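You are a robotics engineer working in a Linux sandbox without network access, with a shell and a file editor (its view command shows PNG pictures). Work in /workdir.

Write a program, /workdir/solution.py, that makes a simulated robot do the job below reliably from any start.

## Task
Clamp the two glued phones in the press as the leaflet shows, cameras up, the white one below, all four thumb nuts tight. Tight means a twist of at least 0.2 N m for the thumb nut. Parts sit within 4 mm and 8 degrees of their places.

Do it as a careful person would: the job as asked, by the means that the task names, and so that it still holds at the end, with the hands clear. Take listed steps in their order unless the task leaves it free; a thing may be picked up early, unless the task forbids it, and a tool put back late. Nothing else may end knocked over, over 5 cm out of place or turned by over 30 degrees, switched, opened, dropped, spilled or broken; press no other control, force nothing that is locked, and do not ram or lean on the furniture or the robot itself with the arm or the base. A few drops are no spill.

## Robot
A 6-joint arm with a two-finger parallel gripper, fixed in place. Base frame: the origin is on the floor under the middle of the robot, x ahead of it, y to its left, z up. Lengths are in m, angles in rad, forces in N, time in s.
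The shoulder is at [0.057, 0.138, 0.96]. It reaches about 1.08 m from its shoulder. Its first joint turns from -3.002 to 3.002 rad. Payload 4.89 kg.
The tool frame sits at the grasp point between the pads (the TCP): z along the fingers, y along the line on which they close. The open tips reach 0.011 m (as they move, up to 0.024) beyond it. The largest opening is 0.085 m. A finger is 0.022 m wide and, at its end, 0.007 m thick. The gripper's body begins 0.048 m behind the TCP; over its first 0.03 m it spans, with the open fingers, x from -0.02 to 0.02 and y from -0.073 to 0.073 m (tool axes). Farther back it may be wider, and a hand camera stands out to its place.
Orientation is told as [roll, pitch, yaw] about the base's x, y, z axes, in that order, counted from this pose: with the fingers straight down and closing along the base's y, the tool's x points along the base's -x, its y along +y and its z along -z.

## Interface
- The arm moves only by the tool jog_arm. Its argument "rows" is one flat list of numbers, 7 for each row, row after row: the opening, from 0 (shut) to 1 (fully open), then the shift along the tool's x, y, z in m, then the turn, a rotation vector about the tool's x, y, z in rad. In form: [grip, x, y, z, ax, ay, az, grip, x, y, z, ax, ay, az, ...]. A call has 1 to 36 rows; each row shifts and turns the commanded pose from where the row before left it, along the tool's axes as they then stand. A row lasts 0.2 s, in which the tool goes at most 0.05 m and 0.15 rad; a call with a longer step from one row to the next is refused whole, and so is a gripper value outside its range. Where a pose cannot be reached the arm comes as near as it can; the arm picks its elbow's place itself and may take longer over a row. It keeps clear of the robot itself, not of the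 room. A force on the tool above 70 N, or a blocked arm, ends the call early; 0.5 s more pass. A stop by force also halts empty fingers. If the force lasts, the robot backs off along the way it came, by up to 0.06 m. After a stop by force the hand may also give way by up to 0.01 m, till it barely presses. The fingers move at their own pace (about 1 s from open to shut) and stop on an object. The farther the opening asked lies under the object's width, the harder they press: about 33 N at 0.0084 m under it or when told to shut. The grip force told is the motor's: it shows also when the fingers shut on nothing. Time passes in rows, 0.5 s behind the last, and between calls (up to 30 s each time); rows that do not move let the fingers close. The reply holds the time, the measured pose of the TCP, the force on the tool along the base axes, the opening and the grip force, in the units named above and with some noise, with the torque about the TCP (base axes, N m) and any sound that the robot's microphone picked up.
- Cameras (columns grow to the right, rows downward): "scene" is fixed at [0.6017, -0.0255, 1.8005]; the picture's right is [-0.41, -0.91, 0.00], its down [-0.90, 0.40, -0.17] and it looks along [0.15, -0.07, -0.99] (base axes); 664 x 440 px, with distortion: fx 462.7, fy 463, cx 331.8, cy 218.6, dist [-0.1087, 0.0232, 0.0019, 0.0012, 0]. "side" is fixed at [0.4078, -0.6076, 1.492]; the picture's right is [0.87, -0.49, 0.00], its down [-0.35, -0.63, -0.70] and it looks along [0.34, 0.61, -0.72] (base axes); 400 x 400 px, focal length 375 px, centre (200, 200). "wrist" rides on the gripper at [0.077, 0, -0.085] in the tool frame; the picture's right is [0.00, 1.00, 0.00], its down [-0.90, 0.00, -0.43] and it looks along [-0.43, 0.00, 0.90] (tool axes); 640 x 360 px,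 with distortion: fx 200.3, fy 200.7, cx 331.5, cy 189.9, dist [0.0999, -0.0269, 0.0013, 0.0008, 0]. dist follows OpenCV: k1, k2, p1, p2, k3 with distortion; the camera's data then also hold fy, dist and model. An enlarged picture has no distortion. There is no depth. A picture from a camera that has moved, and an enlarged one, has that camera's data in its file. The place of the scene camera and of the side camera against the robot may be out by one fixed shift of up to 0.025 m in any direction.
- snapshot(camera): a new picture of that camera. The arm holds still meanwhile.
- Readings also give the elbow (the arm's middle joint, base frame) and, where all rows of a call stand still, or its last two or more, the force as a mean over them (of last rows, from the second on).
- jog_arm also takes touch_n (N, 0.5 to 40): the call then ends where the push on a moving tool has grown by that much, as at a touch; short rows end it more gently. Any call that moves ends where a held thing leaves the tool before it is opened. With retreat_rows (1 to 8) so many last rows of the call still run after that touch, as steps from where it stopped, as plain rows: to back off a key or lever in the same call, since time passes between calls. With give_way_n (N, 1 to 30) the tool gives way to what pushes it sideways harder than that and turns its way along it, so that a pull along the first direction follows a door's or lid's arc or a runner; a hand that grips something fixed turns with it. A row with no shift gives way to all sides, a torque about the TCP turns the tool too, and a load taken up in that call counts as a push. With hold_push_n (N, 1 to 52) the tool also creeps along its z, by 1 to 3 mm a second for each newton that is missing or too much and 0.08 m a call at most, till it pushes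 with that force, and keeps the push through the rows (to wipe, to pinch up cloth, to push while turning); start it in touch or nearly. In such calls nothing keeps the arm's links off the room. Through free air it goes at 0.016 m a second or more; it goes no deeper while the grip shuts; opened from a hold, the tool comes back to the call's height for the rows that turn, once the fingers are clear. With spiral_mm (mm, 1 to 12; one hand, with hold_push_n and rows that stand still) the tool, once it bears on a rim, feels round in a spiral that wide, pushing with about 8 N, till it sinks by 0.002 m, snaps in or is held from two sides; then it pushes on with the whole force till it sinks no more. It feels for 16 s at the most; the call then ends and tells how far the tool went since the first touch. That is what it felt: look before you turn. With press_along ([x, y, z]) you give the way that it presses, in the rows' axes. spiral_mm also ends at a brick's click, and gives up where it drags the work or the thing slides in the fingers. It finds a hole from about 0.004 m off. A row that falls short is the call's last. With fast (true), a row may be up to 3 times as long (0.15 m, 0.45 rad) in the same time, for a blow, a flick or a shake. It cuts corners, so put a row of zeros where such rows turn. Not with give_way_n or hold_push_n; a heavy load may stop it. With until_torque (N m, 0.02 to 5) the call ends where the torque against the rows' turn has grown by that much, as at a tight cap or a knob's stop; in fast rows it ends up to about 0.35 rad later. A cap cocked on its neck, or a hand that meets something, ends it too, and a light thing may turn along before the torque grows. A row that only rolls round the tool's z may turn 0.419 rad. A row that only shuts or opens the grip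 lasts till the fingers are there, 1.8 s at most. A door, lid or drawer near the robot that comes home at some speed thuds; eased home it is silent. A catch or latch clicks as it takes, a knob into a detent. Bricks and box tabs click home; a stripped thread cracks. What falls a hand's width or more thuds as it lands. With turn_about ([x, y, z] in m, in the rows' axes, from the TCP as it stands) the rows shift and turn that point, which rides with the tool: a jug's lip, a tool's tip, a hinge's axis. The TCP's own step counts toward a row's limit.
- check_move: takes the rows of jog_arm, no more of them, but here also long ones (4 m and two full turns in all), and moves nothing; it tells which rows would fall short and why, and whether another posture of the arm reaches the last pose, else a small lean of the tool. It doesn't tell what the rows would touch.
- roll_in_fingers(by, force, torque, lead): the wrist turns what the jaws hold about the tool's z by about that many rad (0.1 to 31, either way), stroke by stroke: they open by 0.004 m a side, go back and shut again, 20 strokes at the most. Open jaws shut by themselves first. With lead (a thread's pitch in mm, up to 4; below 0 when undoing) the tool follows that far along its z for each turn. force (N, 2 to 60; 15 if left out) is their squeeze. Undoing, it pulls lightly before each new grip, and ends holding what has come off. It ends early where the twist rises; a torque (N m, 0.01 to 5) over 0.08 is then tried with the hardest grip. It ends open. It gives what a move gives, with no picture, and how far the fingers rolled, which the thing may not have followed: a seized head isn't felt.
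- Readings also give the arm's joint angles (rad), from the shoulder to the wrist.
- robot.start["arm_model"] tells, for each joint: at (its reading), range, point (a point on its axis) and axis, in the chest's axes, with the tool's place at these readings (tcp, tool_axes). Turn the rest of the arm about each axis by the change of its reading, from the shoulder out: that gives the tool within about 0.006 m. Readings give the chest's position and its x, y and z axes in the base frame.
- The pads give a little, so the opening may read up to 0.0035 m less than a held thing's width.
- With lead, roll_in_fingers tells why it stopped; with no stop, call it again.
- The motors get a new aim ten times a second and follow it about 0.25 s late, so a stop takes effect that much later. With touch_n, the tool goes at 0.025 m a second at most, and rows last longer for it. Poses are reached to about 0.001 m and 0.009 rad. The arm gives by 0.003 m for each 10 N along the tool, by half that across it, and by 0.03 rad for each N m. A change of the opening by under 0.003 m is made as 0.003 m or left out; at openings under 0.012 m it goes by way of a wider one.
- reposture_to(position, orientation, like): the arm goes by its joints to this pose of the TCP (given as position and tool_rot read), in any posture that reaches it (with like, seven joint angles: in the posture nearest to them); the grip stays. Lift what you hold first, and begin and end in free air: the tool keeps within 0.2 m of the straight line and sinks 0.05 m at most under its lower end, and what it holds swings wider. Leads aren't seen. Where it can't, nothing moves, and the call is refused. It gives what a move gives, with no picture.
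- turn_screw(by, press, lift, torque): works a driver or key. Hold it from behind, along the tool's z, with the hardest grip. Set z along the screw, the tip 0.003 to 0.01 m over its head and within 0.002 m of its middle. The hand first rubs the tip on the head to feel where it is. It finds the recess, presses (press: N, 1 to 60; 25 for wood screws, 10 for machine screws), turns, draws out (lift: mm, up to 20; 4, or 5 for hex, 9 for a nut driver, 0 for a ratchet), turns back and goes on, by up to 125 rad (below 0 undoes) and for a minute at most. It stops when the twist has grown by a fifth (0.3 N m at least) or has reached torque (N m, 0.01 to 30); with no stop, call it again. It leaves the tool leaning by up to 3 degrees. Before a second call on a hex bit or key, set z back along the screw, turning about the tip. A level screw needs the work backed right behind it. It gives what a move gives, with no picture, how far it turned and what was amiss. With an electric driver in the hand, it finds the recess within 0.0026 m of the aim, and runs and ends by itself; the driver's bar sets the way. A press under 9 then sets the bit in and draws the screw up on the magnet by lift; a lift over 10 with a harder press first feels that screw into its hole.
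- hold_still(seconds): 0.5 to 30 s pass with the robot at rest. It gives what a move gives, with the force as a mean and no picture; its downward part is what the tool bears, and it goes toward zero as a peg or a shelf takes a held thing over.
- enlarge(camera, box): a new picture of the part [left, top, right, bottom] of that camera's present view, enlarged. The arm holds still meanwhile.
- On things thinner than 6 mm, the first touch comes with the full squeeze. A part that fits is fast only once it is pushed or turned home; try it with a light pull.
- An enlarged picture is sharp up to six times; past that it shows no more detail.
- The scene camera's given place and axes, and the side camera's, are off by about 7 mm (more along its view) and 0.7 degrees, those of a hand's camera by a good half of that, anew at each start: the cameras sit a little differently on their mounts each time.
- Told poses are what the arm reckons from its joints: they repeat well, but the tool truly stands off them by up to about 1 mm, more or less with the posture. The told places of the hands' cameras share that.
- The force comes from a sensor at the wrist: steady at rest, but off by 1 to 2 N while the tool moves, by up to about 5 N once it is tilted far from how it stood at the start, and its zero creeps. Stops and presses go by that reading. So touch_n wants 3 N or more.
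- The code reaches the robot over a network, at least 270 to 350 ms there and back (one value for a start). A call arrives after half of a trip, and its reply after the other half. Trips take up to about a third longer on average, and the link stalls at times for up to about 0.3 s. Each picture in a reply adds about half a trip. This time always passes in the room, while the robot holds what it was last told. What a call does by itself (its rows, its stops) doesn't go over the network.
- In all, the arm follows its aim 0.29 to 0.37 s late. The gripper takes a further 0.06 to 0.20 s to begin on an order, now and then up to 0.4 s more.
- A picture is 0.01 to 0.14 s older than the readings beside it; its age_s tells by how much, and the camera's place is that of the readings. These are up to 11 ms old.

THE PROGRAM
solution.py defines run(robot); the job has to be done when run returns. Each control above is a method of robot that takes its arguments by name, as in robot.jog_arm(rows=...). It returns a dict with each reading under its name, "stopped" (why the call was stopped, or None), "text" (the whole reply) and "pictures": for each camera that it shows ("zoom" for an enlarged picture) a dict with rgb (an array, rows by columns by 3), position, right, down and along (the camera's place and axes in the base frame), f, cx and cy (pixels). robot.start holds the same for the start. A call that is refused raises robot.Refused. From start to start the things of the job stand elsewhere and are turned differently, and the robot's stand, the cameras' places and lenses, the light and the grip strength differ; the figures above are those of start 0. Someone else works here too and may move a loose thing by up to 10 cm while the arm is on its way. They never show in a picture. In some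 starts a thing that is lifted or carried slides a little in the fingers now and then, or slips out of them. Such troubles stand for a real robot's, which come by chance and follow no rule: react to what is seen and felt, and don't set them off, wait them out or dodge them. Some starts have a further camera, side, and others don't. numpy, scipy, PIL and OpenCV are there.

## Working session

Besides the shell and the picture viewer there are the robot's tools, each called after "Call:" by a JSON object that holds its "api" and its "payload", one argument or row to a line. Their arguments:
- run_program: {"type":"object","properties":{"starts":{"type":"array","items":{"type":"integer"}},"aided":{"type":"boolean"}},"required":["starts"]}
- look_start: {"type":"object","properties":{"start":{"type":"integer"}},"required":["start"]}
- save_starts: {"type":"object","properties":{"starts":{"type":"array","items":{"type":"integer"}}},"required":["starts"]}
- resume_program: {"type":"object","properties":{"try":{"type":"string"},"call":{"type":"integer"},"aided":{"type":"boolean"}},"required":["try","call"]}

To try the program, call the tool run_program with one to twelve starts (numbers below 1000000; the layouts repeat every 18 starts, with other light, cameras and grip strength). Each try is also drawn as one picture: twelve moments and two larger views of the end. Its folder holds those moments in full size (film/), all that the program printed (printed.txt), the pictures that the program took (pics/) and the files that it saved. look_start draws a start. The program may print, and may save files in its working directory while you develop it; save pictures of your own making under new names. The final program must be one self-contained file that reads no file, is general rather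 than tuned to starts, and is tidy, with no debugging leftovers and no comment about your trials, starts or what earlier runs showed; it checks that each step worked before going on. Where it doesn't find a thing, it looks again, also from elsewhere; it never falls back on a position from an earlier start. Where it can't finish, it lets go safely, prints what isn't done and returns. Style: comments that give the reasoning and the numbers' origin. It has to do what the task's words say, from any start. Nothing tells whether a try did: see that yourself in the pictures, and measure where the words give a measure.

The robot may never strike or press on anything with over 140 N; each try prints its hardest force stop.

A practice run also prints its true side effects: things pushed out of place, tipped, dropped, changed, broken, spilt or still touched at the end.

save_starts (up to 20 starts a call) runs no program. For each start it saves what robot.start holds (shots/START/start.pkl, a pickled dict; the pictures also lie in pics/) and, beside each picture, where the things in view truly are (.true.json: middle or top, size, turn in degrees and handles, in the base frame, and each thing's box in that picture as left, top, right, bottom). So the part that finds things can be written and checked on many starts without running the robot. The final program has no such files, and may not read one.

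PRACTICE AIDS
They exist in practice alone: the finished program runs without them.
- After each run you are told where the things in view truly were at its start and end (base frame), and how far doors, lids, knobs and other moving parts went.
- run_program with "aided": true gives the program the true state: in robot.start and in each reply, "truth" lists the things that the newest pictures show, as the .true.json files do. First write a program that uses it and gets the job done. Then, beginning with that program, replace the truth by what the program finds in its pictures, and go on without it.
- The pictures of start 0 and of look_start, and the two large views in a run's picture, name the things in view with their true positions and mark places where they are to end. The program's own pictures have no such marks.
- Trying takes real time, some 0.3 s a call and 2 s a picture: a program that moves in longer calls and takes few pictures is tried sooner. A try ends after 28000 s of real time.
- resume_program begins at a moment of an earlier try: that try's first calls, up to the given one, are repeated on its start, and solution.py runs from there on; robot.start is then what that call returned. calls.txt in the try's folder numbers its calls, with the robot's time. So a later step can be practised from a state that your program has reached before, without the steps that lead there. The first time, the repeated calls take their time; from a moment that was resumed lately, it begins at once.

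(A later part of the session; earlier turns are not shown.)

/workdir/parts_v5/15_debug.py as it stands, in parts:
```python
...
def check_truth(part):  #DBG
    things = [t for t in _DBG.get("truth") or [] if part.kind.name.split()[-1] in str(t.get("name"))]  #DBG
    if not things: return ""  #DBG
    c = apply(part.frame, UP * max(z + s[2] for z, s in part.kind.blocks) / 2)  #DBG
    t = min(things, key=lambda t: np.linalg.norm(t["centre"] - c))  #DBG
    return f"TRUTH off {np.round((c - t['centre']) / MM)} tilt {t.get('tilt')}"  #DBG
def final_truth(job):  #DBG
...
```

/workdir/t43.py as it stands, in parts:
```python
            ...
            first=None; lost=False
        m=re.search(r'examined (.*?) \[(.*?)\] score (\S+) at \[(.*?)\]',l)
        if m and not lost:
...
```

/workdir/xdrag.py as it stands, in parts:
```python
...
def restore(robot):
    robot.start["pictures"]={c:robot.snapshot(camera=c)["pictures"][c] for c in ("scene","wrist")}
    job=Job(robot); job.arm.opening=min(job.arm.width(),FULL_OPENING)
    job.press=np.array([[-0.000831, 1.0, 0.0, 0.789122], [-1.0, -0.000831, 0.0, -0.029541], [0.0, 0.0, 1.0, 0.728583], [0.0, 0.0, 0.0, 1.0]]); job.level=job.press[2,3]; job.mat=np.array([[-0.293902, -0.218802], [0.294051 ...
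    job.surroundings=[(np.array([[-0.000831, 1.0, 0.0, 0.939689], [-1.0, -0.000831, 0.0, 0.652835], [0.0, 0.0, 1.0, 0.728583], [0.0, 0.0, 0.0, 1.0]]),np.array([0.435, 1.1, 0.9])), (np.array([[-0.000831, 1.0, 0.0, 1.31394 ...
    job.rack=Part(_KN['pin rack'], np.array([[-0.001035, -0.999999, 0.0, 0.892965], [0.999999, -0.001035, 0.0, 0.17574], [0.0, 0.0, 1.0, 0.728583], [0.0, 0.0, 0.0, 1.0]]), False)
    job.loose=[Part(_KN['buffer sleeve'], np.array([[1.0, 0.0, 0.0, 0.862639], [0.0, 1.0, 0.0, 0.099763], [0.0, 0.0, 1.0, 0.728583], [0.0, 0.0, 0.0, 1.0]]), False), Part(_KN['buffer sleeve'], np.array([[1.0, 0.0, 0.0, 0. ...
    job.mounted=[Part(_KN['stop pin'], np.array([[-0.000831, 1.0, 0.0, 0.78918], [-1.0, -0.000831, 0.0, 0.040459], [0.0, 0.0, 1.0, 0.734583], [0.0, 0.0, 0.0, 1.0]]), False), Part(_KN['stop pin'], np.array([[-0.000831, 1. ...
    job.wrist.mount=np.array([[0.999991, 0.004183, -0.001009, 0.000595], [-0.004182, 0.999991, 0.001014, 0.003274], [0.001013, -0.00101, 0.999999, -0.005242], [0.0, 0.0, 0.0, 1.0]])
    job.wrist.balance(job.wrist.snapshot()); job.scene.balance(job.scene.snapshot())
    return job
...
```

```bash
cd /workdir; grep -v "insert short\|pull sunk" ev033.txt | sed 's/ TRUTH off/ T/; s/examined/ex/; s/silicone //; s/buffer //; s/thumb //; s/press //; s/stop //' | cut -c1-110
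```

```text
== 54
  70.6 CHAOS drop pin [-70.   0.  50.]
  98.9 ex pin [-70.   0.] score 0.92 at [-70.5   0.2  33. ] lean 0 s008 T [-1.  0. -0.] tilt 0
  98.9 fell into its seat
 119.5 CHAOS drop pin [-93.  53. 152.]
 146.9 ex pin [-60.  43.] score 0.71 at [-48.   84.7   5. ] lean 90 s011 T [-1. -0. -0.] tilt 90
 173.5 set aside short -0.0 lean 90 at [-207.   17.    5.] True
 201.9 ex pin [-207.   17.] score 0.68 at [-184.    29.9    5. ] lean 90 s012 T [-1. -0. -0.] tilt 90
 417.2 CHAOS drop pad [-149.   24.  129.]
 445.5 ex pad [-124.   20.] score 0.83 at [-130.3   31.4   16. ] lean 9 s034 T [-1.  0.  1.] tilt 10
 472.9 set aside short 1.6 lean 8 at [-204.  -89.    8.] True
 499.8 ex pad [-204.  -89.] score 0.92 at [-203.3  -89.1    4.9] lean 0 s035 T [-1. -0.  1.] tilt 0
 621.9 CHAOS drop sleeve [-48. -33. 105.]
 650.9 ex sleeve [-48. -33.] score 0.80 at [-47.7 -33.6  77. ] lean 0 s048 T [-1.  0. -0.] tilt 0
 865.5 CHAOS drop nut [ -82. -173.  135.]
 891.5 ex nut [ -78. -162.] score 0.85 at [-158.1 -214.2   13.1] lean 90 s061 T [-1.  0.  1.] tilt 90
 923.6 ex nut [-158. -214.] score 0.88 at [-158.3 -214.1   13.1] lean 90 s062 T [-1.  0.  1.] tilt 90
 960.1 set aside short -0.7 lean 8 at [-243.  -69.    9.] True
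 990.1 ex nut [-243.  -69.] score 0.92 at [-243.9  -69.8   10. ] lean 0 s063 T [-1.  0.  0.] tilt 0
1037.8 ex nut [-244.  -70.] score 0.94 at [-303.2   -8.9   10. ] lean 0 s064 T [-1.  1.  0.] tilt 0
== 57
 161.2 CHAOS drop white phone [  0.   0. 114.]
 189.0 ex white phone [0. 0.] score 0.86 at [-1.9 -0.2 32.1] lean 0 s017 T [1. 0. 1.] tilt 0
 189.0 fell into its seat
 194.6 straighten [0.  2.8 0. ]
 201.6 shoved None [0.3, 0.8, -0.9]
 391.4 CHAOS drop sleeve [ 48.  34. 105.]
 418.7 ex sleeve [48. 34.] score 0.87 at [47.  35.2 94.1] lean 23 s041 T [ 1.  0. -0.] tilt 23
 444.4 set aside short -1.0 lean 0 at [199. -89.   5.] True
 505.3 CHAOS drop sleeve [-48. -33. 108.]
 535.4 ex sleeve [-48. -33.] score 0.95 at [-29.3 -32.7  76.8] lean 0 s049 T [ 1. -0. -0.] tilt 0
 765.5 CHAOS drop nut [-48. -34. 104.]
== 58
 144.3 CHAOS drop white phone [ 200. -184.   68.]
 171.5 ex white phone [ 200. -184.] score 0.96 at [ 199.6 -185.     6.5] lean 0 s016 T [-0.  2.  0.] tilt 0
 250.8 CHAOS drop pad [ 0. -0. 86.]
 276.0 ex pad [-0. -0.] score 0.85 at [-0.2 -0.8 40. ] lean 0 s023 T [ 1.  1. -1.] tilt 0
 276.0 fell into its seat
 307.4 CHAOS drop green phone [-0. -0. 87.]
 332.7 ex green phone [-0. -0.] score 0.83 at [-0.1  0.1 49.6] lean 0 s029 T [ 0.  1. -0.] tilt 0
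 332.7 fell into its seat
 578.1 CHAOS drop nut [ -23. -160.  131.]
 604.6 ex nut [ -23. -160.] score 0.86 at [ -23.7 -157.5   10. ] lean 0 s058 T [ 0.  1. -1.] tilt 0
== 59
 248.5 CHAOS drop pad [-229.   39.   86.]
 273.4 ex pad [-229.   40.] score 0.86 at [-227.9   41.5    4. ] lean 0 s025 T [-1.  0. -1.] tilt 0
 337.7 CHAOS drop plate [-0.  0. 82.]
 515.0 CHAOS drop sleeve [ 48. -33.  75.]
== 60
  74.0 CHAOS drop pin [-70.   0.  35.]
 239.3 shove 0.07 [-0.98629728 -0.16497778  0.        ]
 251.4 shoved None [2.5, 0.7, 2.9]
 271.4 CHAOS drop pad [-269.  163.  124.]
 301.4 ex pad [-269.  163.] score 0.89 at [-264.1  128.7   15.6] lean 24 s026 T [ 1.  0. -1.] tilt 155
 337.2 set aside short -0.9 lean 23 at [198. -90.  14.] True
 361.7 ex pad [198. -90.] score 0.87 at [196.7 -91.3   4.9] lean 0 s027 T [ 1. -1.  0.] tilt 180
 434.9 ex plate [203.  64.] score 0.90 at [201.3  60.6   4.6] lean 0 s033 T [ 0. -0.  1.] tilt 0
 611.1 CHAOS drop nut [ 29. -10. 135.]
 636.5 ex nut [32. -3.] score 0.88 at [31.5 -8.5 80. ] lean 0 s051 T [ 0. -0. -0.] tilt 0
== 62
  92.4 CHAOS drop pin [-225.  103.  128.]
 120.1 ex pin [-225.  104.] score 0.58 at [-224.    71.5   15.2] lean 65 s010 T [ 0. -1. -0.] tilt 114
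 151.1 set aside short -1.0 lean 0 at [-198. -100.    1.] True
 169.1 CHAOS drop pin [-199. -101.  132.]
 197.1 ex pin [-199. -101.] score 0.47 at [-153.5 -100.1   13.5] lean 68 s013 T [ 1. -0.  0.] tilt 108
 205.0   spots []
 228.2 ex pin [ 0. 30.] score 0.39 at [-153.7 -100.3   13.7] lean 73 s014 T [1. 0. 1.] tilt 108
 254.7 ex pin [-154. -100.] score 0.56 at [-153.4 -100.8   12.4] lean 72 s015 T [ 0. -0. -1.] tilt 108
 268.5 blocked [ 0.1  0.1 -2.7] [-2.0, -0.4, 1.9]
 297.2 ex pin [-153. -101.] score 0.45 at [-153.6 -100.1   13.7] lean 68 s016 T [1. 0. 0.] tilt 108
 305.3   spots []
 328.3 ex pin [ 0. 30.] score 0.38 at [-153.4 -100.3   14. ] lean 73 s017 T [ 1. -0.  1.] tilt 108
 355.2 ex pin [-153. -100.] score 0.56 at [-153.4 -100.8   12.7] lean 71 s018 T [ 0. -0. -0.] tilt 108
 402.3   spots []
 426.7 ex pad [ 0. 30.] score 0.31 at [ -61.7 -165.9    4. ] lean 0 s020 T [-41. -30.  -0.] tilt 0
 453.1 ex pad [ -62. -166.] score 0.95 at [ -90.9 -124.9    4.6] lean 0 s021 T [-0. -1.  0.] tilt 0
 509.6 CHAOS drop white phone [ -0.  -0. 102.]
 539.9 ex white phone [-0. -0.] score 0.77 at [-0.4 -0.1 32.1] lean 0 s026 T [-0. -0.  1.] tilt 0
 539.9 fell into its seat
 592.5 ex pad [-331.  -27.] score 0.96 at [-331.2  -27.5    4. ] lean 0 s031 T [-0. -0. -0.] tilt 0
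 663.0 CHAOS drop green phone [ -0.   0. 103.]
 688.5 ex green phone [-0.  0.] score 0.86 at [-2.6 -0.3 49.5] lean 0 s038 T [-1. -1.  0.] tilt 0
 727.1 straighten [0.7 2.3 0. ]
 734.9 shoved None [0.1, 1.5, 1.0]
== 63
  72.7 CHAOS drop pin [-115.   42.  152.]
 101.0 ex pin [-93.  21.] score 0.66 at [-130.    74.8    5. ] lean 90 s007 T [-2.  1. -1.] tilt 90
 126.7 set aside short -0.0 lean 90 at [-215. -126.    5.] True
 159.2 ex pin [-215. -126.] score 0.72 at [-202.1 -149.6    5. ] lean 90 s008 T [-1.  0. -1.] tilt 90
 246.2 CHAOS drop pad [-278.  -96.  129.]
 275.0 ex pad [-254.  -88.] score 0.73 at [-269.4  -90.    19.1] lean 20 s015 T [-2.  1.  4.] tilt 12
 318.5 ex pad [-268.  -90.] score 0.76 at [-263.3  -87.3   19.1] lean 22 s016 T [-1.  2.  3.] tilt 14
 352.2 set aside short 6.1 lean 8 at [99. 91.  8.] True
 377.2 ex pad [99. 91.] score 0.76 at [98.3 92.9  9. ] lean 3 s017 T [-1.  1.  0.] tilt 4
 407.1 set aside short -1.2 lean 15 at [-201. -149.   16.] True
 435.2 ex pad [-201. -149.] score 0.81 at [-199.6 -148.7    9.4] lean 4 s018 T [-1. -0.  1.] tilt 4
 467.6 set aside short 0.8 lean 15 at [-222. -168.   16.] True
 499.6 ex pad [-222. -168.] score 0.81 at [-221.5 -168.6   13.6] lean 8 s019 T [-1.  1. -0.] tilt 8
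 530.3 set aside short 0.8 lean 15 at [-201. -149.   16.] True
 558.7 ex pad [-201. -149.] score 0.83 at [-199.6 -150.7    9.2] lean 3 s020 T [-1. -0.  0.] tilt 4
 591.3 set aside short -0.7 lean 15 at [-201. -149.   16.] True
 615.7 ex pad [-201. -149.] score 0.83 at [-198.7 -147.9    9.4] lean 3 s021 T [-0. -0.  1.] tilt 4
 654.1 set aside short 0.1 lean 15 at [-222. -168.   16.] True
 680.1 ex pad [-222. -168.] score 0.79 at [-222.  -169.2   13.7] lean 8 s022 T [-1.  0. -0.] tilt 8
 715.1 set aside short 0.5 lean 15 at [-201. -149.   16.] True
 738.9 ex pad [-201. -149.] score 0.84 at [-199.4 -150.8    9.1] lean 4 s023 T [-1. -0.  0.] tilt 4
 769.6 set aside short -2.5 lean 7 at [-201. -169.    8.] True
 797.1 ex pad [-201. -169.] score 0.78 at [-202.1 -168.     4. ] lean 0 s024 T [-1.  0. -1.] tilt 0
 862.7 CHAOS drop white phone [ 244. -149.   89.]
== 66
 137.8 CHAOS drop pad [  0.  -0. 106.]
 163.2 ex pad [-0.  0.] score 0.85 at [ 0.  -1.  22.6] lean 0 s014 T [-0. -0.  0.] tilt 0
 163.2 fell into its seat
== 68
 127.5 CHAOS drop pad [-0.  0. 74.]
 153.2 ex pad [-0.  1.] score 0.86 at [-0.   0.7 22.2] lean 0 s014 T [ 1. -0. -0.] tilt 0
 153.2 fell into its seat
 184.1 CHAOS drop white phone [ 30. -31. 131.]
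 210.8 ex white phone [ 30. -31.] score 0.75 at [  0.3 -39.2  26.5] lean 161 s019 T [ 1. -0. -1.] tilt 160
 236.7 CHAOS drop white phone [  0. -40.  61.]
 265.8 ex white phone [ -0. -40.] score 0.78 at [ -1.8 -41.6  25.6] lean 162 s020 T [ 1. -0. -1.] tilt 160
 286.3 blocked [  0.1   0.2 -30.1] [0.5, -1.7, 0.8]
 312.1 ex white phone [ -2. -42.] score 0.80 at [ -1.9 -41.6  25.4] lean 162 s021 T [ 1. -0. -1.] tilt 160
 352.5 CHAOS drop white phone [-184. -129.    5.]
 355.9 set aside short -2.1 lean 180 at [-184. -129.   10.] True
 380.8 ex white phone [-184. -129.] score 0.83 at [-184.5 -128.2    5. ] lean 180 s022 T [ 2. -1. -0.] tilt 18
 412.1 set aside short 1.8 lean 67 at [-185. -134.   58.] True
 440.4 ex white phone [-185. -134.] score 0.93 at [-188.8 -137.7    6.3] lean 0 s023 T [ 1. -0.  1.] tilt 0
 490.1 ex white phone [ 0. -0.] score 0.80 at [-19.7  -5.9  51.8] lean 55 s025 T [ 1. -0. -1.] tilt 55
 529.6 set aside short 7.9 lean 22 at [-242. -128.   16.] True
 564.5 ex white phone [-242. -128.] score 0.80 at [-233.6 -124.3    5. ] lean 0 s026 T [ 2. -0. -0.] tilt 0
 598.7 straighten [3.  2.1 0. ]
 607.1 shoved None [0.2, -0.8, 0.4]
 634.9 CHAOS drop pad [-91. -10. 129.]
 660.2 ex pad [-60.  -7.] score 0.87 at [-76.3  -7.5  62.2] lean 25 s033 T [ 1. -1. -0.] tilt 25
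 685.7 set aside short -0.3 lean 8 at [-204.  -89.    8.] True
 713.5 ex pad [-204.  -89.] score 0.96 at [-203.9  -87.8    4. ] lean 0 s034 T [ 1. -1. -0.] tilt 0
== 69
 133.6 CHAOS drop pad [ 0.  0. 55.]
 159.4 ex pad [-0. -0.] score 0.85 at [-0.9 -0.9 22.2] lean 0 s014 T [-1.  1. -0.] tilt 0
 159.4 fell into its seat
 189.2 CHAOS drop white phone [ 202. -161.  129.]
 217.6 ex white phone [ 176. -140.] score 0.97 at [ 204.  -156.1    6.3] lean 0 s019 T [-1.  1.  1.] tilt 0
 244.4 set aside short 0.9 lean 0 at [  59. -106.    0.] True
 273.1 CHAOS drop white phone [  2.   0. 131.]
 299.2 ex white phone [-0. -0.] score 0.79 at [-0.6 -1.1 32.1] lean 0 s025 T [-1.  1.  1.] tilt 0
 299.2 fell into its seat
 349.4 ex pad [-27. -10.] score 0.87 at [-80.8   1.5  54.1] lean 55 s030 T [-1.  1. -0.] tilt 55
 372.4 CHAOS drop pad [-221. -106.   32.]
 375.8 set aside short 16.0 lean 8 at [-221. -106.    8.] False
 405.0 ex pad [-221. -106.] score 0.91 at [-219.8 -105.6    4. ] lean 0 s031 T [-1.  1. -1.] tilt 0
 464.8 CHAOS drop green phone [233. -98.  67.]
 492.6 ex green phone [233. -98.] score 0.78 at [233.5 -96.7   5. ] lean 0 s037 T [-0.  1. -1.] tilt 0
 697.3 CHAOS drop sleeve [-48.  34.  97.]
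 726.1 ex sleeve [-48.  34.] score 0.80 at [-47.8  33.3  77. ] lean 0 s056 T [-1.  1. -0.] tilt 0
== 70
  76.1 CHAOS drop pin [-70.   0.  49.]
 105.6 ex pin [-70.   0.] score 0.92 at [-69.8   0.2  33. ] lean 0 s008 T [-1. -1. -2.] tilt 0
 105.6 fell into its seat
 202.4 CHAOS drop white phone [  0.  -0. 106.]
 232.7 ex white phone [ 0. -0.] score 0.82 at [-0.1  1.1 32.3] lean 0 s018 T [-1. -0. -0.] tilt 0
 232.7 fell into its seat
 263.6 CHAOS drop pad [ -0.   1. 105.]
 289.4 ex pad [0. 0.] score 0.84 at [-0.8  0.1 40. ] lean 0 s024 T [-1. -1. -2.] tilt 0
 289.4 fell into its seat
 333.9 CHAOS drop green phone [-0. -0. 56.]
 397.2 CHAOS drop plate [ 32.   5. 127.]
 427.4 ex plate [4. 0.] score 0.82 at [25.   3.9 89.6] lean 21 s035 T [-1. -1.  0.] tilt 21
 583.5 CHAOS drop sleeve [ 48. -33. 132.]
 610.5 ex sleeve [ 48. -33.] score 0.88 at [  7.8 -22.   79.1] lean 90 s053 T [-1. -0. -2.] tilt 90
 642.0 set aside short -4.7 lean 30 at [236. -90.  14.] True
 673.9 ex sleeve [236. -90.] score 0.88 at [248.1 -78.3   9.1] lean 90 s054 T [-1. -0. -1.] tilt 90
 705.9 set aside short -0.9 lean 30 at [-201.  -25.    6.] True
 734.2 ex sleeve [-201.  -25.] score 0.95 at [-200.7  -24.2    7. ] lean 0 s055 T [-1. -1. -2.] tilt 180
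 783.9 CHAOS drop nut [  40. -139.  135.]
 814.5 ex nut [  41. -134.] score 0.88 at [ 30.  -89.5  13.1] lean 90 s059 T [-1.  0. -1.] tilt 90
 850.0 set aside short 0.1 lean 37 at [235. -90.   5.] True
```

```bash
cd /workdir && wc -l parts/*.py && ls
```

```text
   244 parts/10_geometry.py
    44 parts/15_debug.py
   202 parts/20_vision.py
   323 parts/30_finding.py
   185 parts/40_arm.py
   170 parts/50_room.py
   439 parts/60_bench.py
   616 parts/70_job.py
  2223 total
build.py
dev.py
dev0.py
ev.sh
ev033.txt
exp_survey.py
fit0.py
mkstate.py
mont.py
motion.py
mount0.npy
parts
parts_v1
parts_v2
parts_v3
parts_v4
parts_v5
pics
runs
shots
solution.py
solution_010.py
start0
stats.py
t1.py
t10.py
t11.py
t12.py
t13.py
t14.py
t15.py
t2.py
t20.py
t21.out
t21.py
t22.py
t23.py
t3.py
t30.py
t31.py
t4.py
t40.py
t41.py
t42.out
t42.py
t43.py
t4b.py
t5.py
t6.py
t7.py
t8.py
t9.py
v
x0.npy
x1.py
x2.py
xcentre.py
xcentre2.py
xchaos.py
xdrag.py
xflip.py
xreach.py
xstate55.py
xtight.py
```

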